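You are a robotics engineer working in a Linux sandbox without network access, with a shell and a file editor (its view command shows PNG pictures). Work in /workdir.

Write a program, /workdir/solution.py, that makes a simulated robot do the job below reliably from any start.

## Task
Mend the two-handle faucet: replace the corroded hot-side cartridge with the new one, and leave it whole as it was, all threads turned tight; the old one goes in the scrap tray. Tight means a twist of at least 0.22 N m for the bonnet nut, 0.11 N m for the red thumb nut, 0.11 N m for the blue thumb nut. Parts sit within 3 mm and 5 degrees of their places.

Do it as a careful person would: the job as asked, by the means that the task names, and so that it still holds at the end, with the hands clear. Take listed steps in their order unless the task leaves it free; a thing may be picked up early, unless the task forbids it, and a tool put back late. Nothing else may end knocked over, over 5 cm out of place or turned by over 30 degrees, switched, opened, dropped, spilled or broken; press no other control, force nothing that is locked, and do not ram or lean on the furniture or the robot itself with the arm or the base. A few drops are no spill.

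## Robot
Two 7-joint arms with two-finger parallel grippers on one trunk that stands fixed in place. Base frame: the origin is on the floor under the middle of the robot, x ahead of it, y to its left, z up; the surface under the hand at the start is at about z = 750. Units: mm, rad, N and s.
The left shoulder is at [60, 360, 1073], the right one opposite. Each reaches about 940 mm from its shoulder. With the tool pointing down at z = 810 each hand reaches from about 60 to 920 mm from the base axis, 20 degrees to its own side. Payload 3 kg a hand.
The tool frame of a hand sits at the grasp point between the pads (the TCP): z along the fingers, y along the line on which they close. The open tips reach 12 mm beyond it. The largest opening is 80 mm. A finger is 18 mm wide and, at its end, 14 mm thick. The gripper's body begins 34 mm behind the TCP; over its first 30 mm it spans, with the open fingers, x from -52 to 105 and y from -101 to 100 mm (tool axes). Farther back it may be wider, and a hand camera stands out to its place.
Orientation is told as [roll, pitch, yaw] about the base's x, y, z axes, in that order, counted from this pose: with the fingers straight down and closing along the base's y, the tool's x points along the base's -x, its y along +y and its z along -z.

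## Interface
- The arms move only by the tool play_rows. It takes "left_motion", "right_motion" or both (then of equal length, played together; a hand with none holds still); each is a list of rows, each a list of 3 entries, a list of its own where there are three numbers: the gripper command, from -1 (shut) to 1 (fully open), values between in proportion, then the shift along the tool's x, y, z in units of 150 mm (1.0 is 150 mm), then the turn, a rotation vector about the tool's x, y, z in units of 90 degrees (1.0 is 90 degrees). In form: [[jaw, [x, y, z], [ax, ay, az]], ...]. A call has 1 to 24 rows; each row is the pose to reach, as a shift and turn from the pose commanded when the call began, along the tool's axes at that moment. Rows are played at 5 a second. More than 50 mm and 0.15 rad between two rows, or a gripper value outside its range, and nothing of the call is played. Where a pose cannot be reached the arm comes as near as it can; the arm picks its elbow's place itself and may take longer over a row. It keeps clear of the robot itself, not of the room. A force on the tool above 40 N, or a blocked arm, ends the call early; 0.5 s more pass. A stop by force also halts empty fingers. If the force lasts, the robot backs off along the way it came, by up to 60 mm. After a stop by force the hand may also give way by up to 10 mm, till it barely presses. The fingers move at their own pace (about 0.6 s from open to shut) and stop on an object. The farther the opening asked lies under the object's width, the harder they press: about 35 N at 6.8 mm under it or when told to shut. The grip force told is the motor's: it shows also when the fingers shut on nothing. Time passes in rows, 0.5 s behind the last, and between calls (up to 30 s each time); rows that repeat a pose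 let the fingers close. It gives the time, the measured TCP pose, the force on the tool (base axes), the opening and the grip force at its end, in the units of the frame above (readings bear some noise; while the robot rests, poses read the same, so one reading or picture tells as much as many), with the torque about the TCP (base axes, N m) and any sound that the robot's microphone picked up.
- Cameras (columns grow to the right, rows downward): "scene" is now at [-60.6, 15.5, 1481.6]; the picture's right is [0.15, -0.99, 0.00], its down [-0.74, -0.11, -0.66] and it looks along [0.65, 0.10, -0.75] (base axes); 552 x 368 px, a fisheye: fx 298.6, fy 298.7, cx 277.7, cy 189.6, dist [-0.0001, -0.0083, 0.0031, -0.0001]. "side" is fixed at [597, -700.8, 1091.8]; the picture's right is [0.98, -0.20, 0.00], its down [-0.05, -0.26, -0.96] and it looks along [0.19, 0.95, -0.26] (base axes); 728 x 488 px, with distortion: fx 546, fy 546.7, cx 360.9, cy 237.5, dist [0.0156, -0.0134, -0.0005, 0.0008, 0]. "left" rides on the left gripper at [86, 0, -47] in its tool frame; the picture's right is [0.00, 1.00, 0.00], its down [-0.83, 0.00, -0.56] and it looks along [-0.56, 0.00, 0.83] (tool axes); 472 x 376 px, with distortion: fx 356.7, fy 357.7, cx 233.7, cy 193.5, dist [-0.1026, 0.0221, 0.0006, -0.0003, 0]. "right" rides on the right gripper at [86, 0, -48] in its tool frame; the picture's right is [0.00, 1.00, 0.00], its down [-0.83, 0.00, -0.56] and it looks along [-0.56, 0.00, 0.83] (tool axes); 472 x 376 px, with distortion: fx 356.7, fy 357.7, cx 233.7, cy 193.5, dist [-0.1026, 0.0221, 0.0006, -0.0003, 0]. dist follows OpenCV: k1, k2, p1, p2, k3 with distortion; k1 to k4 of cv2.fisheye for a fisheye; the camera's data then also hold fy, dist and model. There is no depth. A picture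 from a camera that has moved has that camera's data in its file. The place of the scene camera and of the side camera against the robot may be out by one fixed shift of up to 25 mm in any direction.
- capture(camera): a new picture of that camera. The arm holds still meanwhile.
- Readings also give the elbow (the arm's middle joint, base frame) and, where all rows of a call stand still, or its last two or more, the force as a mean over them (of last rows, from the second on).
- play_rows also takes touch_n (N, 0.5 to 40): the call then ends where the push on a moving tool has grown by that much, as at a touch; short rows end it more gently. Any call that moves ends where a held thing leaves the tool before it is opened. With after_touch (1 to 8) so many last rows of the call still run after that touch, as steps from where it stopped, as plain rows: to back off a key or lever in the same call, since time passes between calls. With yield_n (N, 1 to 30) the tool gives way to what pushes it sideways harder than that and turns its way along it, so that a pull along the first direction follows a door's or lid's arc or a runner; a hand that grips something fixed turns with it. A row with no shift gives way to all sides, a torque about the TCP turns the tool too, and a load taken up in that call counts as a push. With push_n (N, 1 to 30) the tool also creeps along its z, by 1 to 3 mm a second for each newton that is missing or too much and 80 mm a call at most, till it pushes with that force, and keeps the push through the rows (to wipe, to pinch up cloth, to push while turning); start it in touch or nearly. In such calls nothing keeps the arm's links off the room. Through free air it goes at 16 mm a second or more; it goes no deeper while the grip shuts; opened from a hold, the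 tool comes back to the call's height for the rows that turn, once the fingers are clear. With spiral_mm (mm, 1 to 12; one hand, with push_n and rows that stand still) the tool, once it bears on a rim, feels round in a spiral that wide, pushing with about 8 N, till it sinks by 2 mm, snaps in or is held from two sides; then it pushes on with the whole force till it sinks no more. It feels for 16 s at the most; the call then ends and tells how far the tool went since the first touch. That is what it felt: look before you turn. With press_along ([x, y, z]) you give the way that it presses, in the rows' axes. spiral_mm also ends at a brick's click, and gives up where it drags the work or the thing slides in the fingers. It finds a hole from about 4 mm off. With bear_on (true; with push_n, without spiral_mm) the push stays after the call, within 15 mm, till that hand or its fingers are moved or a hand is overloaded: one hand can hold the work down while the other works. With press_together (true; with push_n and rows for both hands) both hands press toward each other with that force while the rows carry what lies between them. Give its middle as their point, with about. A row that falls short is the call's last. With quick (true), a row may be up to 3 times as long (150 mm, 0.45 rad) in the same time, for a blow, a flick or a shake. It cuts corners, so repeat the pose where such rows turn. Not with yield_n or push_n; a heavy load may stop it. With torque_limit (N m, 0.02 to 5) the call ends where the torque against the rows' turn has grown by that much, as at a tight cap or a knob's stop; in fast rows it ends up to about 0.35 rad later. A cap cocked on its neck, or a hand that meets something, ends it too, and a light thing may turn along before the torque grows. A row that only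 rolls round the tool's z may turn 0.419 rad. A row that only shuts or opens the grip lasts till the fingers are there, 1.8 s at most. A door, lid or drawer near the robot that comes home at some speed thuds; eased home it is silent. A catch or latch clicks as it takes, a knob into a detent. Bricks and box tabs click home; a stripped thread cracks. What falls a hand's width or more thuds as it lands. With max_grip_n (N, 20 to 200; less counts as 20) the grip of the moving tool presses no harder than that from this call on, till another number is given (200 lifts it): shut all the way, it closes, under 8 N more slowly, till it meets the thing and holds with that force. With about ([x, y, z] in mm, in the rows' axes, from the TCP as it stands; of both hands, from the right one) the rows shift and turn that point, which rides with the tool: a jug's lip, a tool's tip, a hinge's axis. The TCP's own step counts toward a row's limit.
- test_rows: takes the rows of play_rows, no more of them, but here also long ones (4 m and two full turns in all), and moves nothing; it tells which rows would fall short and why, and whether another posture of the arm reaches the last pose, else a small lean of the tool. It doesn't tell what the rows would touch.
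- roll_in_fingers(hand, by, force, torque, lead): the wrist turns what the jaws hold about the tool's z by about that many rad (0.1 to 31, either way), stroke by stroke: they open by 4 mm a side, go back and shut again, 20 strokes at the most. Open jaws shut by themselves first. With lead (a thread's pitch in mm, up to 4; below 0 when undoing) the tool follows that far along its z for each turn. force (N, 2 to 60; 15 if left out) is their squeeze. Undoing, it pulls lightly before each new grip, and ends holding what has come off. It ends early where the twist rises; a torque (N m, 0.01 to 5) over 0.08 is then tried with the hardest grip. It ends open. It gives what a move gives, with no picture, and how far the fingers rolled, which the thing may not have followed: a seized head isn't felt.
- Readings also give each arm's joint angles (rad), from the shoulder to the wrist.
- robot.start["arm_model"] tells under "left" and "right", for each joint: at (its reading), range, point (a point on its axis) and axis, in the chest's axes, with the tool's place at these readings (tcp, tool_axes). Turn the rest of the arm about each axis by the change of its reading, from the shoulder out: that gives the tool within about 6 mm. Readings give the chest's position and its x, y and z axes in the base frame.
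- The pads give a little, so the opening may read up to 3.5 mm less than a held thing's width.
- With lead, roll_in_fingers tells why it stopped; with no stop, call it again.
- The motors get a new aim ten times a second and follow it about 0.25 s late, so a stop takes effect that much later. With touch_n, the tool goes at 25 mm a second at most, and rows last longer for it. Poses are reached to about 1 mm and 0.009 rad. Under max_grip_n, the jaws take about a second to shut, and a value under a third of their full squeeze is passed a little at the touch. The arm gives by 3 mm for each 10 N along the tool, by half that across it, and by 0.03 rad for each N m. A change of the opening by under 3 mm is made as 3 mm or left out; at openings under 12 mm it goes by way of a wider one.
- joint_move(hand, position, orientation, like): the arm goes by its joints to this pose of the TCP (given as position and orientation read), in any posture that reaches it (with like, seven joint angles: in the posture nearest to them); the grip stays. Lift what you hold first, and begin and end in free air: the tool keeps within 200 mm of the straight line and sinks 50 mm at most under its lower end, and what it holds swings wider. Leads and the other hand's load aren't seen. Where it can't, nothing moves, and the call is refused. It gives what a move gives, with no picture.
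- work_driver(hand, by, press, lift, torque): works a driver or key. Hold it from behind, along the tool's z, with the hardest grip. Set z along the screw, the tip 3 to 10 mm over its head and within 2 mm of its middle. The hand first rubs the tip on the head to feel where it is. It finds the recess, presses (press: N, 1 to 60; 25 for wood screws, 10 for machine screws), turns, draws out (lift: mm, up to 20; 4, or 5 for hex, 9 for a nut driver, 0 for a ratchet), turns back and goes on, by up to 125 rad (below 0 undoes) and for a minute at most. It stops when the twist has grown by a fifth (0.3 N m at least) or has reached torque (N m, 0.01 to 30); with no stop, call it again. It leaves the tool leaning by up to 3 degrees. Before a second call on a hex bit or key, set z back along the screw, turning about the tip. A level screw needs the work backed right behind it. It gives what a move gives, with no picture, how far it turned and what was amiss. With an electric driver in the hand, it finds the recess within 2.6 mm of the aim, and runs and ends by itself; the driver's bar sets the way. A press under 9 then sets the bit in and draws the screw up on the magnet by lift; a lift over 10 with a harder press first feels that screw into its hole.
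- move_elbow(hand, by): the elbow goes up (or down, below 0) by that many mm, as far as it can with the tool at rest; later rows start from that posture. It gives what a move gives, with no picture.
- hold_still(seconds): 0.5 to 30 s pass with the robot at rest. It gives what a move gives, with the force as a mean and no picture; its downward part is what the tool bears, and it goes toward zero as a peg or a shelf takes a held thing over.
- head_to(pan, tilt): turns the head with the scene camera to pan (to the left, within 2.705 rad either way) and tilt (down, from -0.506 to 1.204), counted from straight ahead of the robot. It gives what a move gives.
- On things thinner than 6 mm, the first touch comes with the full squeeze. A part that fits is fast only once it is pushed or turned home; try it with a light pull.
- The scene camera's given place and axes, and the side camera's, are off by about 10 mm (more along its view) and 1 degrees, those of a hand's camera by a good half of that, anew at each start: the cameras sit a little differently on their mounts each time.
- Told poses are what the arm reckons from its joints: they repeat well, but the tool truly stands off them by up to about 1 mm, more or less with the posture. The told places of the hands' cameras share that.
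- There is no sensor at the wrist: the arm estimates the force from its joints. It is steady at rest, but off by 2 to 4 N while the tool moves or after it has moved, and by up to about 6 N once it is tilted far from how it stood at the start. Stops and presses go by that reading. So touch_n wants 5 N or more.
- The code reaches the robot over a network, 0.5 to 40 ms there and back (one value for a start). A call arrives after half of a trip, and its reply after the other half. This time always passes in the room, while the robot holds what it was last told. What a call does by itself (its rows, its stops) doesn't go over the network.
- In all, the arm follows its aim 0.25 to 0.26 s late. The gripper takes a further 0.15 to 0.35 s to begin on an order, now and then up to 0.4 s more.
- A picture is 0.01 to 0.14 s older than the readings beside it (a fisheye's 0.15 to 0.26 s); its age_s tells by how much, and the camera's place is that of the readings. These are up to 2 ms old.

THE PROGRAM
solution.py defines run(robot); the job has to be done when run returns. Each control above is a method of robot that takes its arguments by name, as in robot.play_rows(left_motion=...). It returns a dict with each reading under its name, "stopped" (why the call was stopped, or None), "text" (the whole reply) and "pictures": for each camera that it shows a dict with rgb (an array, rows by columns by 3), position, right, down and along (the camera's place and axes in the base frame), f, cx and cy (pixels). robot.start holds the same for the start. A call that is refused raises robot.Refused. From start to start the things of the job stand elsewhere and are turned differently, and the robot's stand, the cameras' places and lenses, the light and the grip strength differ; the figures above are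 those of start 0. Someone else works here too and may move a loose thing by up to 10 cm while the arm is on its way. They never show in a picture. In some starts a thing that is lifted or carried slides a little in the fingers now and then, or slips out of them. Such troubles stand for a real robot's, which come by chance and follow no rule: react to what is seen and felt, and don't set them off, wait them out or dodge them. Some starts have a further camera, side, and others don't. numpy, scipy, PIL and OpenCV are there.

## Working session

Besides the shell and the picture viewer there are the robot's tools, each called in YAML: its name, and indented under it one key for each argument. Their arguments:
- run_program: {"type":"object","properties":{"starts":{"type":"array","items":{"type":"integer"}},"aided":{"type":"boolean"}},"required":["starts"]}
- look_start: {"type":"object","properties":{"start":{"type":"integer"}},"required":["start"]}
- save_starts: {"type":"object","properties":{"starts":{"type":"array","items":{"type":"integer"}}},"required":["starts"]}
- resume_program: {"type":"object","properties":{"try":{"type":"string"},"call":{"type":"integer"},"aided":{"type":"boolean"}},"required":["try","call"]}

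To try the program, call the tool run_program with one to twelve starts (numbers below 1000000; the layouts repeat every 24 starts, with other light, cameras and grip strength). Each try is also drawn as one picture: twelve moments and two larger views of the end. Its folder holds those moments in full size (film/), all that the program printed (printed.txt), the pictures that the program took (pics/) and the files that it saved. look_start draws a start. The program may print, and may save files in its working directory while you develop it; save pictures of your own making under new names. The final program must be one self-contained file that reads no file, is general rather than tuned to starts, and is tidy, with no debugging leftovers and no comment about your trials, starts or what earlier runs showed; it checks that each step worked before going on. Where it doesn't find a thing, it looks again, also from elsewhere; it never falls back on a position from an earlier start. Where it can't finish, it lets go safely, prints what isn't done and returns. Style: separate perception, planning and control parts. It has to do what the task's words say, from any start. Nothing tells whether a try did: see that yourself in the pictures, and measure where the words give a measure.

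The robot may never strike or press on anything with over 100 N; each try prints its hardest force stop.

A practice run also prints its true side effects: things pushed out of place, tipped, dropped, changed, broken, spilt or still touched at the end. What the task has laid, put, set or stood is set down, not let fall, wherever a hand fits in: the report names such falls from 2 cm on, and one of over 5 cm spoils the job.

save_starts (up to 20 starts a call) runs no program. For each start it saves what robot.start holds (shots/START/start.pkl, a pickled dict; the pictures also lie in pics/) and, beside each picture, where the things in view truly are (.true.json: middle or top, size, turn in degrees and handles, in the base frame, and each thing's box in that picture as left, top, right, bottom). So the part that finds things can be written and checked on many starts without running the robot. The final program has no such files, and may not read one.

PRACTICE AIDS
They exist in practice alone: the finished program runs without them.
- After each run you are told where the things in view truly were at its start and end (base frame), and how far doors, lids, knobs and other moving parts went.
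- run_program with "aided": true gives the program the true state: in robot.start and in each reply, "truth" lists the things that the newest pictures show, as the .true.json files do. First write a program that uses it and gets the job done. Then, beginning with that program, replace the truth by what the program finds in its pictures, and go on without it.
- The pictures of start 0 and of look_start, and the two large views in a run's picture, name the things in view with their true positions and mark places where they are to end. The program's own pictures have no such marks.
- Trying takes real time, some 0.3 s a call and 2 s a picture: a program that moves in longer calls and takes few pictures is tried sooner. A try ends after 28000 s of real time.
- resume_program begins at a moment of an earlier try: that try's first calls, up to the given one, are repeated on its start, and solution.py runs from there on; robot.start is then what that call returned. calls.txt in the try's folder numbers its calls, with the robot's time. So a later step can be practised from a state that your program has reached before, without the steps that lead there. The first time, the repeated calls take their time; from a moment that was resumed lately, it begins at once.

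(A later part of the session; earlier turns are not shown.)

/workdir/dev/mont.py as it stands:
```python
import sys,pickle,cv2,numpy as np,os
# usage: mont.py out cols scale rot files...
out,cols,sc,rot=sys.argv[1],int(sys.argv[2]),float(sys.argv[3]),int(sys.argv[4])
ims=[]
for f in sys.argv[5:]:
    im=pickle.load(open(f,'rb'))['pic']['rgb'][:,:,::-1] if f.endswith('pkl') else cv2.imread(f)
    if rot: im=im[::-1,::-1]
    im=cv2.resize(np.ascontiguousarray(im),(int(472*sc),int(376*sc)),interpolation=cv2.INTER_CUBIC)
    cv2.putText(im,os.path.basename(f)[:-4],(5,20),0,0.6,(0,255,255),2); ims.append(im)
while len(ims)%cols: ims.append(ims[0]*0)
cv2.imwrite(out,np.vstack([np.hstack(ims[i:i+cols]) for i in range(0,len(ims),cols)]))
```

run_program:
  starts: [1,2,3,0,11,22]
  aided: true

```text
start 1: the program ran to its end; ended at 117 s after 129 calls; force stops 0; side effects: none; picture: runs/010_start1/film.png
truly, at the start (base frame, mm): two-handle faucet middle [730.0, 60.0, 816.0], turned -90.0 degrees; new cartridge middle [746.0, 286.0, 790.0], turned -5.0 degrees; trim cover middle [773.0, 162.0, 818.0], turned -90.0 degrees; faucet handle middle [773.0, 162.0, 852.0], turned -90.0 degrees; trim cover middle [773.0, -42.0, 818.0], turned -90.0 degrees; faucet handle middle [773.0, -42.0, 852.0], turned -90.0 degrees; red thumb nut middle [773.0, 162.0, 874.0], turned -90.0 degrees; blue thumb nut middle [773.0, -42.0, 874.0], turned -90.0 degrees; scrap tray inside top [740.0, -180.0, 754.0], turned -90.0 degrees; spares dish middle [746.0, 286.0, 757.0], turned -95.0 degrees; scrap tray middle [740.0, -180.0, 761.0], turned -90.0 degrees
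truly, at the end (base frame, mm): two-handle faucet middle [730.0, 60.0, 816.0], turned -90.0 degrees; new cartridge middle [746.0, 286.0, 790.0], turned -5.0 degrees; trim cover middle [773.0, 162.0, 818.0], turned -90.0 degrees; faucet handle middle [773.0, 162.0, 852.0], turned -91.0 degrees; trim cover middle [773.0, -41.0, 818.0], turned -90.0 degrees; faucet handle middle [773.0, -41.0, 852.0], turned -90.0 degrees; red thumb nut middle [773.0, 162.0, 874.0], turned -114.0 degrees; blue thumb nut middle [773.0, -41.0, 874.0], turned -90.0 degrees; scrap tray inside top [740.0, -180.0, 754.0], turned -90.0 degrees; scrap tray middle [740.0, -180.0, 761.0], turned -90.0 degrees; faucet leaflet middle [1055.0, 54.0, 883.0], turned -85.0 degrees; spares dish middle [746.0, 286.0, 757.0], turned -95.0 degrees
truly, parts that move: brown carton back bottom flap turns from 90 (shut) to 0 (open) degrees: 0 at the start, 0 to 0 on the way, 0 at the end

start 2: the program ran to its end; ended at 91 s after 78 calls; force stops 0; side effects: none; picture: runs/010_start2/film.png
truly, at the start (base frame, mm): two-handle faucet middle [730.0, 60.0, 816.0], turned -90.0 degrees; new cartridge middle [771.0, 292.0, 790.0], turned -1.0 degrees; trim cover middle [773.0, 162.0, 818.0], turned -90.0 degrees; faucet handle middle [773.0, 162.0, 852.0], turned -90.0 degrees; trim cover middle [773.0, -42.0, 818.0], turned -90.0 degrees; faucet handle middle [773.0, -42.0, 852.0], turned -90.0 degrees; red thumb nut middle [773.0, 162.0, 874.0], turned -90.0 degrees; blue thumb nut middle [773.0, -42.0, 874.0], turned -90.0 degrees; scrap tray inside top [740.0, -180.0, 754.0], turned -90.0 degrees; scrap tray middle [740.0, -180.0, 761.0], turned -90.0 degrees
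truly, at the end (base frame, mm): two-handle faucet middle [730.0, 60.0, 816.0], turned -90.0 degrees; new cartridge middle [771.0, 292.0, 790.0], turned -1.0 degrees; trim cover middle [773.0, 162.0, 818.0], turned -90.0 degrees; faucet handle middle [773.0, 162.0, 852.0], turned -90.0 degrees; trim cover middle [773.0, -41.0, 818.0], turned -90.0 degrees; faucet handle middle [773.0, -41.0, 852.0], turned -90.0 degrees; red thumb nut middle [773.0, 162.0, 874.0], turned -105.0 degrees; blue thumb nut middle [773.0, -41.0, 874.0], turned -90.0 degrees; scrap tray inside top [740.0, -180.0, 754.0], turned -90.0 degrees; scrap tray middle [740.0, -180.0, 761.0], turned -90.0 degrees; faucet leaflet middle [1075.0, 50.0, 883.0], turned -98.0 degrees; folded beige t-shirt middle [829.0, -15.0, 549.0], turned 1.0 degrees; spares dish middle [771.0, 292.0, 757.0], turned -91.0 degrees; folded grey t-shirt middle [837.0, -9.0, 529.0], turned -1.0 degrees
truly, parts that move: brown carton back bottom flap turns from 90 (shut) to 0 (open) degrees: 0 at the start, 0 to 0 on the way, 0 at the end

start 3: the program ran to its end; ended at 100 s after 113 calls; force stops 0; side effects: none; picture: runs/010_start3/film.png
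truly, at the start (base frame, mm): two-handle faucet middle [730.0, 60.0, 816.0], turned -90.0 degrees; new cartridge middle [758.0, 302.0, 790.0], turned 28.0 degrees; trim cover middle [773.0, 162.0, 818.0], turned -90.0 degrees; faucet handle middle [773.0, 162.0, 852.0], turned -90.0 degrees; trim cover middle [773.0, -42.0, 818.0], turned -90.0 degrees; faucet handle middle [773.0, -42.0, 852.0], turned -90.0 degrees; red thumb nut middle [773.0, 162.0, 874.0], turned -90.0 degrees; blue thumb nut middle [773.0, -42.0, 874.0], turned -90.0 degrees; scrap tray inside top [740.0, -180.0, 754.0], turned -90.0 degrees; scrap tray middle [740.0, -180.0, 761.0], turned -90.0 degrees; spares dish middle [758.0, 302.0, 757.0], turned -62.0 degrees
truly, at the end (base frame, mm): two-handle faucet middle [730.0, 60.0, 816.0], turned -90.0 degrees; new cartridge middle [758.0, 302.0, 790.0], turned 28.0 degrees; trim cover middle [773.0, 162.0, 818.0], turned -90.0 degrees; faucet handle middle [773.0, 162.0, 852.0], turned -91.0 degrees; trim cover middle [773.0, -42.0, 818.0], turned -90.0 degrees; faucet handle middle [773.0, -42.0, 852.0], turned -90.0 degrees; red thumb nut middle [773.0, 162.0, 874.0], turned -111.0 degrees; blue thumb nut middle [773.0, -42.0, 874.0], turned -90.0 degrees; scrap tray inside top [740.0, -180.0, 754.0], turned -90.0 degrees; scrap tray middle [740.0, -180.0, 761.0], turned -90.0 degrees; faucet leaflet middle [1063.0, 53.0, 883.0], turned -95.0 degrees; spares dish middle [758.0, 302.0, 757.0], turned -62.0 degrees; folded grey t-shirt middle [837.0, -9.0, 529.0], turned -1.0 degrees
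truly, parts that move: brown carton back bottom flap turns from 90 (shut) to 0 (open) degrees: 0 at the start, 0 to 0 on the way, 0 at the end

start 0: the program ran to its end; ended at 217 s after 197 calls; force stops 0; side effects: none; picture: runs/010_start0/film.png
truly, at the start (base frame, mm): two-handle faucet middle [730.0, 60.0, 816.0], turned -90.0 degrees; new cartridge middle [773.0, 296.0, 790.0], turned -3.0 degrees; trim cover middle [773.0, 162.0, 818.0], turned -90.0 degrees; faucet handle middle [773.0, 162.0, 852.0], turned -90.0 degrees; trim cover middle [773.0, -42.0, 818.0], turned -90.0 degrees; faucet handle middle [773.0, -42.0, 852.0], turned -90.0 degrees; red thumb nut middle [773.0, 162.0, 874.0], turned -90.0 degrees; blue thumb nut middle [773.0, -42.0, 874.0], turned -90.0 degrees; scrap tray inside top [740.0, -180.0, 754.0], turned -90.0 degrees; spares dish middle [773.0, 296.0, 757.0], turned -93.0 degrees; scrap tray middle [740.0, -180.0, 761.0], turned -90.0 degrees
truly, at the end (base frame, mm): two-handle faucet middle [730.0, 61.0, 816.0], turned -90.0 degrees; new cartridge middle [773.0, 296.0, 790.0], turned -3.0 degrees; trim cover middle [640.0, 239.0, 766.0], turned -90.0 degrees; faucet handle middle [621.0, 371.0, 763.0], turned -89.0 degrees; trim cover middle [773.0, -41.0, 818.0], turned -90.0 degrees; faucet handle middle [773.0, -41.0, 852.0], turned -90.0 degrees; bonnet nut middle [773.0, 162.0, 817.0], turned -107.0 degrees; red thumb nut middle [620.0, 301.0, 758.0], turned 103.0 degrees; blue thumb nut middle [773.0, -41.0, 874.0], turned -90.0 degrees; corroded hot-side cartridge middle [773.0, 162.0, 838.0], turned -90.0 degrees; scrap tray inside top [740.0, -180.0, 754.0], turned -90.0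 degrees; scrap tray middle [740.0, -180.0, 761.0], turned -90.0 degrees; faucet leaflet middle [1089.0, 22.0, 883.0], turned -92.0 degrees; spares dish middle [773.0, 296.0, 757.0], turned -93.0 degrees; folded grey t-shirt middle [837.0, -9.0, 529.0], turned -1.0 degrees
truly, parts that move: brown carton back bottom flap turns from 90 (shut) to 0 (open) degrees: 0 at the start, 0 to 0 on the way, 0 at the end; brown carton front bottom flap turns from 90 (shut) to 0 (open) degrees: 0 at the start, 0 to 0 on the way, 0 at the end; brown carton left bottom flap turns from 90 (shut) to 0 (open) degrees: 0 at the start, 0 to 0 on the way, 0 at the end

start 11: the program ran to its end; ended at 217 s after 194 calls; force stops 0; side effects: none; picture: runs/010_start11/film.png
truly, at the start (base frame, mm): two-handle faucet middle [730.0, 160.0, 816.0], turned -90.0 degrees; new cartridge middle [758.0, 413.0, 790.0], turned -32.0 degrees; trim cover middle [773.0, 262.0, 818.0], turned -90.0 degrees; faucet handle middle [773.0, 262.0, 852.0], turned -90.0 degrees; trim cover middle [773.0, 58.0, 818.0], turned -90.0 degrees; faucet handle middle [773.0, 58.0, 852.0], turned -90.0 degrees; red thumb nut middle [773.0, 262.0, 874.0], turned -90.0 degrees; blue thumb nut middle [773.0, 58.0, 874.0], turned -90.0 degrees; scrap tray inside top [740.0, -80.0, 754.0], turned -90.0 degrees; scrap tray middle [740.0, -80.0, 761.0], turned -90.0 degrees; spares dish middle [758.0, 413.0, 757.0], turned -122.0 degrees
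truly, at the end (base frame, mm): two-handle faucet middle [731.0, 161.0, 816.0], turned -90.0 degrees; new cartridge middle [758.0, 413.0, 790.0], turned -32.0 degrees; trim cover middle [640.0, 339.0, 766.0], turned -90.0 degrees; faucet handle middle [619.0, 472.0, 763.0], turned -90.0 degrees; trim cover middle [773.0, 60.0, 818.0], turned -90.0 degrees; faucet handle middle [773.0, 60.0, 852.0], turned -90.0 degrees; bonnet nut middle [774.0, 263.0, 817.0], turned -110.0 degrees; red thumb nut middle [620.0, 401.0, 758.0], turned 104.0 degrees; blue thumb nut middle [773.0, 60.0, 874.0], turned -90.0 degrees; corroded hot-side cartridge middle [774.0, 263.0, 838.0], turned -90.0 degrees; scrap tray inside top [740.0, -80.0, 754.0], turned -90.0 degrees; scrap tray middle [740.0, -80.0, 761.0], turned -90.0 degrees; faucet leaflet middle [1101.0, 136.0, 883.0], turned -89.0 degrees; spares dish middle [758.0, 413.0, 757.0], turned -122.0 degrees
truly, parts that move: brown carton back bottom flap turns from 90 (shut) to 0 (open) degrees: 0 at the start, 0 to 0 on the way, 0 at the end; brown carton front bottom flap turns from 90 (shut) to 0 (open) degrees: 0 at the start, 0 to 0 on the way, 0 at the end; brown carton left bottom flap turns from 90 (shut) to 0 (open) degrees: 0 at the start, 0 to 0 on the way, 0 at the end

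start 22: the program ran to its end; ended at 222 s after 197 calls; force stops 0; side effects: none; picture: runs/010_start22/film.png
truly, at the start (base frame, mm): two-handle faucet middle [730.0, -40.0, 816.0], turned -90.0 degrees; new cartridge middle [766.0, 205.0, 790.0], turned -1.0 degrees; trim cover middle [773.0, 62.0, 818.0], turned -90.0 degrees; faucet handle middle [773.0, 62.0, 852.0], turned -90.0 degrees; trim cover middle [773.0, -142.0, 818.0], turned -90.0 degrees; faucet handle middle [773.0, -142.0, 852.0], turned -90.0 degrees; red thumb nut middle [773.0, 62.0, 874.0], turned -90.0 degrees; blue thumb nut middle [773.0, -142.0, 874.0], turned -90.0 degrees; scrap tray inside top [740.0, -280.0, 754.0], turned -90.0 degrees; spares dish middle [766.0, 205.0, 757.0], turned -91.0 degrees
truly, at the end (base frame, mm): two-handle faucet middle [730.0, -40.0, 816.0], turned -90.0 degrees; new cartridge middle [766.0, 205.0, 790.0], turned -1.0 degrees; trim cover middle [640.0, 139.0, 766.0], turned -90.0 degrees; faucet handle middle [619.0, 270.0, 763.0], turned -91.0 degrees; trim cover middle [773.0, -141.0, 818.0], turned -90.0 degrees; faucet handle middle [773.0, -141.0, 852.0], turned -90.0 degrees; bonnet nut middle [773.0, 62.0, 817.0], turned -107.0 degrees; red thumb nut middle [620.0, 201.0, 758.0], turned 101.0 degrees; blue thumb nut middle [773.0, -141.0, 874.0], turned -90.0 degrees; corroded hot-side cartridge middle [773.0, 62.0, 838.0], turned -90.0 degrees; scrap tray inside top [740.0, -280.0, 754.0], turned -90.0 degrees; scrap tray middle [740.0, -280.0, 761.0], turned -90.0 degrees; faucet leaflet middle [1104.0, -57.0, 883.0], turned -89.0 degrees; spares dish middle [766.0, 205.0, 757.0], turned -91.0 degrees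; teal t-shirt middle [714.0, 641.0, 736.0], its own corners (two of the hem, then the upper outer ends) [[812.0, 598.0, 692.0], [780.0, 617.0, 691.0], [811.0, 681.0, 721.0], [810.0, 667.0, 694.0]], the middle of its top edge [655.0, 662.0, 769.0], 12% lying open
truly, parts that move: brown carton back bottom flap turns from 90 (shut) to 0 (open) degrees: 0 at the start, 0 to 0 on the way, 0 at the end; brown carton front bottom flap turns from 90 (shut) to 0 (open) degrees: 0 at the start, 0 to 0 on the way, 0 at the end; brown carton left bottom flap turns from 90 (shut) to 0 (open) degrees: 0 at the start, 0 to 0 on the way, 0 at the end
```

```bash
cd /workdir; cat > dev/mz.py <<'EOF'
import sys,re,itertools
for d in sys.argv[1:]:
    print('==',d); rows=[]
    L=open(d+'/printed.txt').read().split('\n')
    for i,l in enumerate(L):
        m=re.match(r'\[([a-zA-Z]+\d*_|[a-zA-Z]+)(-?\d*)\] .*p=\[(.*?)\] dp=\[(.*?)\] dR=\[(.*?)\] gap=(\S+) gf=(\S+) F=\[(.*?)\] M=\[(.*?)\]',l)
        if not m: continue
        y=re.search(r'yaw (\S+)',L[i+1]) if L[i+1].startswith('     T') else None
        f=lambda s:[float(x) for x in s.split()]
        rows.append((m[1],f(m[3]),f(m[4]),f(m[5]),float(m[6]),f(m[8]),f(m[9]),y and int(float(y[1])),float(m[7])))
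    for k,g in itertools.groupby(rows,lambda r:r[0]):
        g=list(g)
        if k in('L','R','put','grip','up','turned','cover','handle'): continue
        if k in('touch','push','pull'): print(k,'z',[r[1][2] for r in g],'dz',[r[2][2] for r in g],'Fz',[r[5][2] for r in g]); continue
        print(k,'gf',g[-1][8],'Mz',[r[6][2] for r in g],'mean %.2f'%(sum(r[6][2] for r in g)/len(g)),'dRz %.2f'%(sum(r[3][2] for r in g)/len(g)),'\n    gap',[r[4] for r in g],'yaw',[r[7] for r in g])
EOF
python3 dev/mz.py runs/010_start{1,2,3,0,11,22}; grep -A14 '^\[roll' runs/010_start2/printed.txt | grep -v -E '^(left|right|chest|head)' | cut -c1-600 | head -20
```

```text
== runs/010_start1
touch z [895.3, 895.4] dz [0.0, 0.0] Fz [1.7, 2.2]
air gf 0.0 Mz [0.1, 0.06, 0.05, 0.11, -0.07, -0.02] mean 0.04 dRz -0.24 
    gap [34.0, 34.0, 34.0, 34.0, 34.0, 34.0] yaw [-90, -90, -90, -90, -90, -90]
push z [879.5, 879.5, 879.5, 879.5, 879.5, 879.4, 879.3, 878.6, 878.4, 878.4] dz [0.9, 2.1, 3.3, 4.5, 5.7, 6.8, 7.9, 8.4, 9.4, 10.6] Fz [2.4, 4.5, 8.2, 9.4, 11.7, 12.8, 12.7, 14.4, 16.6, 19.3]
undo gf 17.5 Mz [-0.09, 0.01, -0.07] mean -0.05 dRz 0.15 
    gap [21.5, 21.5, 21.5] yaw [-72, -52, -32]
t20_ gf 17.6 Mz [-0.04, -0.04, -0.18, -0.11, 0.04, 0.06, -0.06, 0.05, 0.08, 0.18, 0.13, -0.07, 0.12, 0.11, 0.14, 0.26, 0.1, 0.35] mean 0.06 dRz 0.20 
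    gap [21.5, 21.5, 21.5, 21.5, 21.5, 21.5, 21.5, 20.9, 20.8, 21.0, 21.4, 21.4, 21.1, 20.8, 21.1, 21.5, 21.4, 20.9] yaw [-42, -52, -62, -72, -82, -92, -93, -95, -100, -100, -101, -101, -101, -101, -102, -102, -102, -102]
t35_ gf 35.4 Mz [0.28, 0.09, 0.27, 0.17, 0.22, 0.26, 0.22, 0.02, 0.28, 0.36, 0.13, 0.09] mean 0.20 dRz 0.42 
    gap [21.1, 21.4, 21.1, 20.6, 20.9, 21.2, 21.2, 21.0, 20.6, 21.0, 21.4, 21.2] yaw [-109, -110, -110, -111, -111, -111, -111, -112, -112, -112, -112, -112]
fast gf 35.8 Mz [0.18] mean 0.18 dRz 0.23 
    gap [20.9] yaw [-90]
back gf 35.6 Mz [-0.13] mean -0.13 dRz -0.63 
    gap [21.1] yaw [-90]
touch z [895.4, 895.4] dz [0.0, 0.0] Fz [0.9, -1.1]
== runs/010_start2
touch z [895.8, 895.8] dz [0.0, 0.0] Fz [3.0, 3.2]
air gf 0.0 Mz [0.06, -0.09, 0.0, -0.07, 0.0, 0.01] mean -0.02 dRz -0.42 
    gap [33.9, 33.9, 33.9, 33.9, 33.9, 33.9] yaw [-90, -90, -90, -90, -90, -90]
undo gf 18.5 Mz [-0.03, 0.13, -0.04] mean 0.02 dRz 0.24 
    gap [21.3, 21.3, 21.7] yaw [-70, -50, -30]
roll gf 0.0 Mz [0.01, -0.16] mean -0.07 dRz 0.00 
    gap [33.9, 33.6] yaw [-101, -105]
touch z [894.9, 895.0] dz [0.0, 0.0] Fz [1.0, 2.9]
== runs/010_start3
touch z [895.2, 895.2] dz [0.0, 0.0] Fz [0.3, 0.5]
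air gf 0.0 Mz [0.29, 0.1, 0.09, 0.09, -0.03, 0.27] mean 0.14 dRz -0.30 
    gap [33.9, 33.9, 33.9, 33.9, 33.9, 33.9] yaw [-90, -90, -90, -90, -90, -90]
undo gf 20.9 Mz [0.17, 0.2, 0.12] mean 0.16 dRz 0.07 
    gap [21.0, 21.0, 21.0] yaw [-84, -64, -44]
t20_ gf 18.7 Mz [0.02, 0.2, 0.13, 0.22, 0.25, 0.18, 0.16, -0.01, 0.14, 0.08, 0.41, 0.24, 0.15, 0.16, 0.4, 0.22, 0.08, 0.0] mean 0.17 dRz 0.21 
    gap [21.0, 21.0, 21.0, 21.0, 21.0, 21.3, 21.3, 21.3, 20.6, 21.0, 21.3, 21.3, 21.0, 20.6, 21.0, 21.3, 21.3, 20.6] yaw [-54, -64, -74, -84, -93, -99, -100, -100, -101, -101, -101, -101, -101, -101, -101, -101, -101, -102]
t35_ gf 35.3 Mz [0.37, 0.15, 0.25, 0.34, 0.49, 0.32, 0.21, 0.23, 0.24, 0.37, 0.29, 0.24] mean 0.29 dRz 0.37 
    gap [21.0, 21.3, 21.0, 20.6, 20.6, 21.0, 21.0, 20.6, 20.6, 21.0, 21.3, 21.0] yaw [-108, -108, -108, -108, -108, -109, -109, -109, -109, -109, -109, -110]
fast gf 36.3 Mz [0.38] mean 0.38 dRz 0.11 
    gap [21.0] yaw [-90]
back gf 35.5 Mz [-0.05] mean -0.05 dRz -0.40 
    gap [20.6] yaw [-90]
touch z [895.4, 895.3] dz [0.0, 0.0] Fz [0.2, -0.4]
== runs/010_start0
touch z [895.4, 895.2] dz [0.0, 0.0] Fz [2.0, 1.5]
pull z [883.1] dz [-2.4] Fz [-3.5]
pull z [886.0] dz [-0.25] Fz [0.0]
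air gf 0.1 Mz [-0.17, -0.16, 0.12, 0.18, 0.21, 0.18] mean 0.06 dRz -0.18 
    gap [45.8, 45.8, 45.8, 45.8, 45.8, 45.8] yaw [-90, -90, -90, -90, -90, -90]
undo gf 20.7 Mz [0.17, 0.13, 0.0, -0.02, -0.08, -0.35] mean -0.02 dRz -0.12 
    gap [35.4, 35.4, 35.4, 35.4, 35.4, 35.4] yaw [-80, -70, -60, -50, -40, -30]
redo gf 20.9 Mz [-0.09, -0.04, 0.14, 0.09, 0.37, 0.41] mean 0.15 dRz -0.00 
    gap [35.4, 35.4, 35.4, 35.4, 35.4, 35.4] yaw [-40, -50, -60, -70, -80, -89]
t20_ gf 21.0 Mz [-0.02, 0.19, 0.32, 0.19, 0.26, 0.32, 0.15, 0.24, 0.55, 0.48] mean 0.27 dRz 0.18 
    gap [35.1, 34.5, 34.8, 35.1, 35.4, 35.7, 35.4, 34.5, 35.1, 35.4] yaw [-91, -92, -96, -98, -98, -99, -99, -99, -99, -99]
fast gf 20.7 Mz [0.24] mean 0.24 dRz 0.37 
    gap [35.4] yaw [-90]
t200_ gf 35.4 Mz [0.34, 0.16, 0.1, 0.49, 0.78, 0.33, 0.55, 0.22, 0.18, 0.67] mean 0.38 dRz 0.46 
    gap [35.4, 35.1, 34.5, 34.5, 34.5, 35.1, 35.4, 35.1, 34.5, 34.5] yaw [-100, -100, -100, -102, -106, -106, -106, -107, -107, -107]
fast gf 34.9 Mz [0.77] mean 0.77 dRz 0.87 
    gap [34.5] yaw [-90]
touch z [895.4, 895.1] dz [0.0, 0.0] Fz [2.0, 2.9]
== runs/010_start11
touch z [895.7, 895.9] dz [0.0, 0.0] Fz [0.1, -1.1]
pull z [882.0] dz [-3.5] Fz [-4.2]
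pull z [885.9] dz [-0.35] Fz [-1.6]
air gf 0.0 Mz [-0.06, -0.29, -0.3, -0.15, -0.26, -0.04] mean -0.18 dRz 0.00 
    gap [45.6, 45.6, 45.6, 45.6, 45.6, 45.6] yaw [-90, -90, -90, -90, -90, -90]
undo gf 16.8 Mz [-0.07, -0.16, -0.29, -0.46, -0.23, -0.25] mean -0.24 dRz 0.04 
    gap [35.5, 35.5, 35.5, 35.5, 35.5, 35.5] yaw [-80, -70, -60, -50, -40, -30]
redo gf 16.2 Mz [-0.37, -0.18, -0.18, -0.07, -0.04, -0.2] mean -0.17 dRz 0.01 
    gap [35.5, 35.5, 35.5, 35.5, 35.5, 35.5] yaw [-40, -50, -60, -70, -80, -89]
t20_ gf 22.0 Mz [-0.16, 0.15, 0.05, -0.02, -0.03, -0.11, -0.01, -0.19, 0.16, 0.12] mean -0.00 dRz 0.31 
    gap [35.1, 34.7, 34.7, 35.1, 35.5, 35.5, 35.1, 34.7, 35.1, 35.5] yaw [-92, -92, -96, -97, -98, -98, -98, -98, -98, -98]
fast gf 19.8 Mz [0.1] mean 0.10 dRz 0.01 
    gap [35.5] yaw [-90]
t200_ gf 43.1 Mz [0.1, -0.13, 0.08, 0.35, 0.3, 0.35, 0.23, 0.04, -0.08, -0.13] mean 0.11 dRz 0.57 
    gap [35.1, 34.7, 34.3, 34.3, 34.3, 34.7, 35.1, 35.1, 34.7, 34.3] yaw [-99, -99, -100, -102, -107, -109, -109, -109, -109, -109]
fast gf 42.9 Mz [-0.05] mean -0.05 dRz 0.38 
    gap [34.3] yaw [-90]
touch z [943.7, 931.9] dz [0.0, 0.0] Fz [0.9, 1.6]
== runs/010_start22
touch z [895.4, 895.2] dz [0.0, 0.0] Fz [-1.8, 0.5]
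pull z [882.7] dz [-2.8] Fz [-5.8]
pull z [886.3] dz [0.05] Fz [-2.5]
air gf 0.1 Mz [0.1, 0.14, 0.06, 0.1, 0.15, -0.09] mean 0.08 dRz 0.21 
    gap [45.9, 45.9, 45.9, 45.9, 45.9, 45.9] yaw [-90, -90, -90, -90, -90, -90]
undo gf 20.6 Mz [-0.01, 0.03, 0.11, 0.05, 0.23, 0.08] mean 0.08 dRz 0.20 
    gap [35.4, 35.4, 35.4, 35.4, 35.4, 35.4] yaw [-80, -70, -60, -50, -40, -30]
redo gf 20.9 Mz [0.18, 0.15, 0.03, -0.02, -0.06, 0.12] mean 0.07 dRz 0.39 
    gap [35.4, 35.4, 35.4, 35.4, 35.4, 35.4] yaw [-39, -50, -59, -69, -79, -89]
t20_ gf 21.4 Mz [0.32, 0.16, 0.27, 0.59, 0.04, 0.37, 0.2, 0.18, 0.42, 0.29] mean 0.28 dRz 0.61 
    gap [35.4, 34.7, 34.7, 35.0, 35.4, 35.7, 35.4, 34.7, 35.0, 35.4] yaw [-92, -92, -96, -99, -99, -99, -99, -99, -99, -99]
fast gf 20.4 Mz [0.14] mean 0.14 dRz 0.72 
    gap [35.4] yaw [-100]
t200_ gf 33.0 Mz [0.67, 0.44, 0.23, 0.64, 0.57, 0.3, 0.05, 0.39, 0.16, 0.5] mean 0.40 dRz 0.79 
    gap [35.4, 35.4, 35.0, 34.3, 34.7, 35.0, 35.4, 35.0, 34.7, 34.7] yaw [-102, -102, -102, -102, -106, -106, -106, -106, -106, -107]
fast gf 34.8 Mz [0.57] mean 0.57 dRz 1.33 
    gap [34.3] yaw [-107]
touch z [895.3, 895.4] dz [0.0, 0.0] Fz [1.1, -0.3]
[roll] t=50.9 rt=120 p=[773.1 161.3 879.9] dp=[0. 0. 0.] dR=[0. 0. 0.] gap=33.9 gf=0.0 F=[-1.8  2.   0.9] M=[-0.17 -0.11  0.01] q=[ 0.14  0.83  0.18  1.33 -0.15  1.   -0.1 ] fingers rolled: 1.117 strokes: 3 stopped: the twist at the wrist rose to the torque asked for
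     T red thumb nut [773.0, 162.0, 874.0] yaw -101.0 tilt 0 [866.0, 883.0]
099]
--
[roll] t=60.7 rt=152 p=[771.6 161.9 881.5] dp=[0. 0. 0.] dR=[0. 0. 0.] gap=33.6 gf=0.0 F=[0.  0.5 0.9] M=[-0.24  0.1  -0.16] q=[-0.15  0.91  0.6   1.33 -0.54  1.07 -2.92] fingers rolled: 3.002 strokes: 2
     T red thumb nut [773.0, 162.0, 874.0] yaw -105.0 tilt 0 [866.0, 883.0]
_joint angles: [-0.15, 0.913, 0.604, 1.328, -0.541, 1.066, -2.916]
```

```bash
cd /workdir; grep -E '^\[(R[0-9]|touch)' runs/010_start11/printed.txt | sed -e 's/  */ /g' | cut -c1-420; grep -E '^\[(L[0-9])' runs/010_start22/printed.txt | sed -e 's/  */ /g' | cut -c1-300;  grep -E '^\[(air|undo)' runs/010_start22/printed.txt | sed -e 's/  */ /g' | cut -c1-300; python3 dev/mont.py /tmp/m.png 4 0.8 1 runs/010_start22/L{s,0,1,2,3,4,5,6}.pkl runs/010_start11/R{s,0,1,2,3,4,5,6}.pkl
```

```text
[touch] t=21.3 rt=42 p=[773.3 261.8 895.7] dp=[0. 0. 0.] dR=[0. 0. 0.] gap=0.0 gf=31.1 F=[-0.4 1.8 0.1] M=[-0.18 -0.3 -0.01] q=[-0.33 0.84 0.63 1.44 -0.54 1.04 -2.73] stopped in row 1 (left hand): the force on the tool changed by as much as was asked; the commanded pose now lies on the row's line, as far along as th
[touch] t=23.6 rt=49 p=[772.9 262. 895.9] dp=[0. 0. 0.] dR=[0. 0. 0.] gap=0.0 gf=31.0 F=[-0.4 0.8 -1.1] M=[ 0.07 -0.03 -0.15] q=[-0.33 0.83 0.63 1.44 -0.54 1.04 -2.73] stopped in row 1 (left hand): the force on the tool changed by as much as was asked; the commanded pose now lies on the row's line, as far along as th
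[R0] t=197.4 rt=584 p=[ 753.4 24.5 1007.6] dp=[0. 0. 0.] dR=[0. 0. 0.] gap=80.0 gf=0.1 F=[ 0.6 -0.4 2.3] M=[ 0.14 0.09 -0.2 ] q=[ 0.48 1.14 0.1 0.43 -0.09 1.57 -1.04] right hand out of reach, approached as far as the arm can: row 1 (row 1: the arm is stretched; short by 23.0 mm and 0.0 rad)
[R1] t=199.2 rt=591 p=[754. 27.6 996.7] dp=[0. 0. 0.] dR=[0. 0. 0.] gap=80.0 gf=0.0 F=[-0.2 -0.1 3.4] M=[0.18 0.04 0.09] q=[ 0.49 1.11 0.05 0.51 -0.05 1.52 -1.05] right hand out of reach, approached as far as the arm can: row 1 (row 1: the arm is stretched; short by 23.0 mm and 0.0 rad)
[R2] t=201.3 rt=598 p=[754.9 29. 994.1] dp=[0. 0. 0.] dR=[0. 0. 0.] gap=80.0 gf=0.0 F=[ 0.6 -1.9 1.1] M=[ 0.16 0.1 -0.04] q=[ 0.54 1.1 -0.1 0.54 0.09 1.5 0.49] right hand out of reach, approached as far as the arm can: row 1 (row 1: the arm is stretched; short by 30.0 mm and 0.0 rad)
[R3] t=203.2 rt=605 p=[761.4 24.7 961.2] dp=[0. 0. 0.] dR=[0. 0. 0.] gap=80.0 gf=0.2 F=[-0.7 -1.4 0.2] M=[ 0.29 0.16 -0.02] q=[ 0.52 1.15 -0.05 0.52 0.05 1.47 0.49] right hand out of reach, approached as far as the arm can: row 2 (row 2: the arm is stretched; short by 35.0 mm and 0.0 rad)
[R4] t=205.5 rt=612 p=[761.6 26.4 961.7] dp=[0. 0. 0.] dR=[0. 0. 0.] gap=80.0 gf=0.0 F=[ 0.9 -0.1 0.7] M=[-0.07 0.13 -0.07] q=[ 0.55 1.22 -0.2 0.41 0.18 1.52 2.04] right hand out of reach, approached as far as the arm can: row 1 (row 1: joint 7 at its end (1 is at the shoulder); short by 37.0 mm and 0.0 rad)
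[R5] t=207.0 rt=618 p=[760.7 27.9 959.9] dp=[0. 0. 0.] dR=[0. 0. 0.] gap=80.0 gf=0.1 F=[-0.9 -2. 1.2] M=[ 0.27 0.03 -0.09] q=[ 0.56 1.21 -0.2 0.43 0.18 1.51 2.04] right hand out of reach, approached as far as the arm can: row 1 (row 1: joint 7 at its end (1 is at the shoulder); short by 28.0 mm and 0.0 rad)
[R6] t=210.1 rt=627 p=[760.2 26.8 959.5] dp=[0. 0. 0.] dR=[0. 0. 0.] gap=80.0 gf=0.0 F=[ 1.5 -2.2 1.5] M=[ 0.26 0.19 -0.15] q=[ 0.73 1.28 -0.95 0.47 0.9 1.57 2.09] right hand out of reach, approached as far as the arm can: row 1 (row 1: joint 7 at its end (1 is at the shoulder); short by 5.0 mm and 0.122 rad)
[touch] t=212.8 rt=635 p=[759.8 32.5 943.7] dp=[0. 0. 0.] dR=[0. 0. 0.] gap=0.0 gf=32.7 F=[-0.4 -0.5 0.9] M=[ 0.21 0.15 -0.08] q=[ 0.74 1.31 -0.98 0.47 0.94 1.55 2.09] right hand out of reach, approached as far as the arm can: row 1 (row 1: joint 7 at its end (1 is at the shoulder); short by 25.0 mm and 0.0 rad)
[touch] t=214.6 rt=640 p=[759.3 36.6 931.9] dp=[0. 0. 0.] dR=[0. 0. 0.] gap=0.0 gf=32.9 F=[0.6 0.1 1.6] M=[-0.15 0.12 -0.18] q=[ 0.76 1.33 -1.01 0.48 0.98 1.54 2.09] right hand out of reach, approached as far as the arm can: row 1 (row 1: joint 7 at its end (1 is at the shoulder); short by 21.0 mm and 0.0 rad)
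[L0] t=3.9 rt=8 p=[772.6 62.1 978.2] dp=[-0.4 0.1 0.2] dR=[-0.11 -0. 0.07] gap=79.9 gf=0.2 F=[-0.8 -0.1 -0.4] M=[-0.08 0.05 0.13] q=[ 0.46 0.86 -0.12 1. 0.1 1.28 1.93]
[L1] t=5.7 rt=12 p=[773.1 61.3 912.2] dp=[ 0.1 -0.7 1.2] dR=[-0.11 -0. 0.07] gap=79.9 gf=0.1 F=[-1.2 0.1 -0.8] M=[-0.1 -0.11 -0.01] q=[ 0.47 0.92 -0.12 1.07 0.1 1.15 1.93]
[L2] t=7.8 rt=16 p=[772.8 96.6 927.4] dp=[-0.2 -0.4 -0.6] dR=[-0.11 -0.11 -0. ] gap=79.9 gf=0.0 F=[ 1. 0.9 -1.7] M=[-0.08 0.19 0.12] q=[ 0.27 0.84 0.13 1.18 -0.1 1.13 0.4 ]
[L3] t=9.5 rt=19 p=[773.4 28.1 928.7] dp=[0.4 1.1 0.7] dR=[ 0.17 -0.11 0.17] gap=79.9 gf=0.0 F=[ 0.8 1.5 -1. ] M=[-0.22 0.14 0.18] q=[ 0.37 0.99 0.13 0.91 -0.12 1.25 0.48]
[L4] t=11.9 rt=24 p=[772.6 61.2 977.3] dp=[-0.4 -0.8 -0.7] dR=[ 0.23 0.17 -0.01] gap=79.9 gf=0.1 F=[ 1.5 -0.4 -2.5] M=[-0.07 0.26 0.01] q=[ 0.2 0.89 0.35 0.99 -0.29 1.3 -1.06]
[L5] t=13.6 rt=28 p=[772.7 61.6 911.2] dp=[-0.3 -0.4 0.2] dR=[0.23 0.06 0.1 ] gap=79.9 gf=0.0 F=[-1. 0.1 -1.3] M=[ 0.04 -0.11 0.05] q=[ 0.2 0.95 0.34 1.06 -0.3 1.18 -1.05]
[L6] t=15.7 rt=32 p=[792.5 62.1 933.2] dp=[-0.5 0.1 0.2] dR=[ 0. -0.06 0.03] gap=79.9 gf=0.0 F=[ 0.9 0.1 -2.6] M=[-0.16 0.09 -0.05] q=[ 0.13 1.07 0.55 0.84 -0.49 1.32 -2.6 ]
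[air135] t=132.4 rt=325 p=[771.6 64.4 824. ] dp=[ 0.42 0.58 -0.06] dR=[-0.31 -0. 0.21] gap=45.9 gf=0.2 F=[ 0.6 -1.7 -2.1] M=[0.17 0.05 0.1 ] q=[0.26 0.89 0.23 1.57 1.04 0.11 1.7 ]
[air125] t=134.1 rt=327 p=[772. 63.8 824.1] dp=[ 0.47 -0.31 0.04] dR=[-0.09 -0.06 0.19] gap=45.9 gf=0.0 F=[ 0.1 -0.9 -1.6] M=[0.1 0.12 0.14] q=[0.21 0.89 0.25 1.55 0.98 0.25 1.59]
[air115] t=135.1 rt=330 p=[772.9 64.2 824.8] dp=[ 0.99 -0.13 0.74] dR=[0.11 0.05 0.39] gap=45.9 gf=0.0 F=[-1.1 0.1 -1.7] M=[-0.15 -0.1 0.06] q=[0.17 0.89 0.25 1.52 0.9 0.4 1.51]
[air105] t=136.0 rt=331 p=[773.4 64.7 824.8] dp=[1.07 0.22 0.74] dR=[-0.1 -0.03 0.2 ] gap=45.9 gf=0.0 F=[-0.4 -0.5 -1.6] M=[-0.09 0.07 0.1 ] q=[0.14 0.92 0.25 1.46 0.82 0.56 1.44]
[air95] t=137.0 rt=333 p=[773.7 64.9 824.9] dp=[0.92 0.34 0.84] dR=[ 0.13 -0.08 0.18] gap=45.9 gf=0.0 F=[-1.2 -0.1 -1.3] M=[-0.02 -0.08 0.15] q=[0.13 0.96 0.24 1.36 0.73 0.72 1.37]
[air85] t=137.9 rt=334 p=[773.7 64.9 824.9] dp=[0.48 0.34 0.84] dR=[-0.11 0.01 0.08] gap=45.9 gf=0.1 F=[ 1.1 -0.6 -1.7] M=[ 0.07 0.26 -0.09] q=[0.12 1.02 0.24 1.24 0.65 0.89 1.3 ]
[undo95] t=140.2 rt=342 p=[772.8 64.9 824. ] dp=[ 0.02 0.34 -0.06] dR=[-0.22 -0.02 0.4 ] gap=35.4 gf=19.9 F=[-2.9 0.6 -1.6] M=[-0.1 0.02 -0.01] q=[0.12 0.96 0.24 1.37 0.74 0.72 1.36]
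[undo105] t=141.2 rt=346 p=[772.2 64.8 823.9] dp=[-0.13 0.32 -0.16] dR=[-0.24 0.03 0.01] gap=35.4 gf=21.2 F=[-3.1 2.3 -1.7] M=[ 0. -0.05 0.03] q=[0.14 0.92 0.25 1.46 0.82 0.56 1.43]
[undo115] t=142.1 rt=350 p=[771.7 64.6 823.9] dp=[-0.21 0.27 -0.16] dR=[-0.19 0.01 0.21] gap=35.4 gf=20.7 F=[-4.9 1.1 -1.7] M=[ 0.12 -0.21 0.11] q=[0.17 0.89 0.26 1.52 0.91 0.4 1.5 ]
[undo125] t=143.1 rt=355 p=[771.2 64.3 824.3] dp=[-0.33 0.19 0.24] dR=[-0.23 -0.06 0. ] gap=35.4 gf=20.9 F=[-2.4 0.2 -2.8] M=[ 0.05 -0.05 0.05] q=[0.2 0.89 0.26 1.55 0.98 0.25 1.59]
[undo135] t=144.0 rt=359 p=[770.7 64. 824.3] dp=[-0.48 0.18 0.24] dR=[-0.22 -0.1 0.26] gap=35.4 gf=20.1 F=[-5.1 -2.4 -1.3] M=[ 0.22 -0.16 0.23] q=[0.26 0.89 0.24 1.57 1.04 0.11 1.7 ]
[undo145] t=145.0 rt=363 p=[770.4 63.7 824.1] dp=[-0.49 0.23 0.04] dR=[-0.13 -0.04 0.34] gap=35.4 gf=20.6 F=[-3.3 0.9 -3. ] M=[0. 0.15 0.08] q=[0.38 0.89 0.13 1.56 1.14 0.01 1.83]
```

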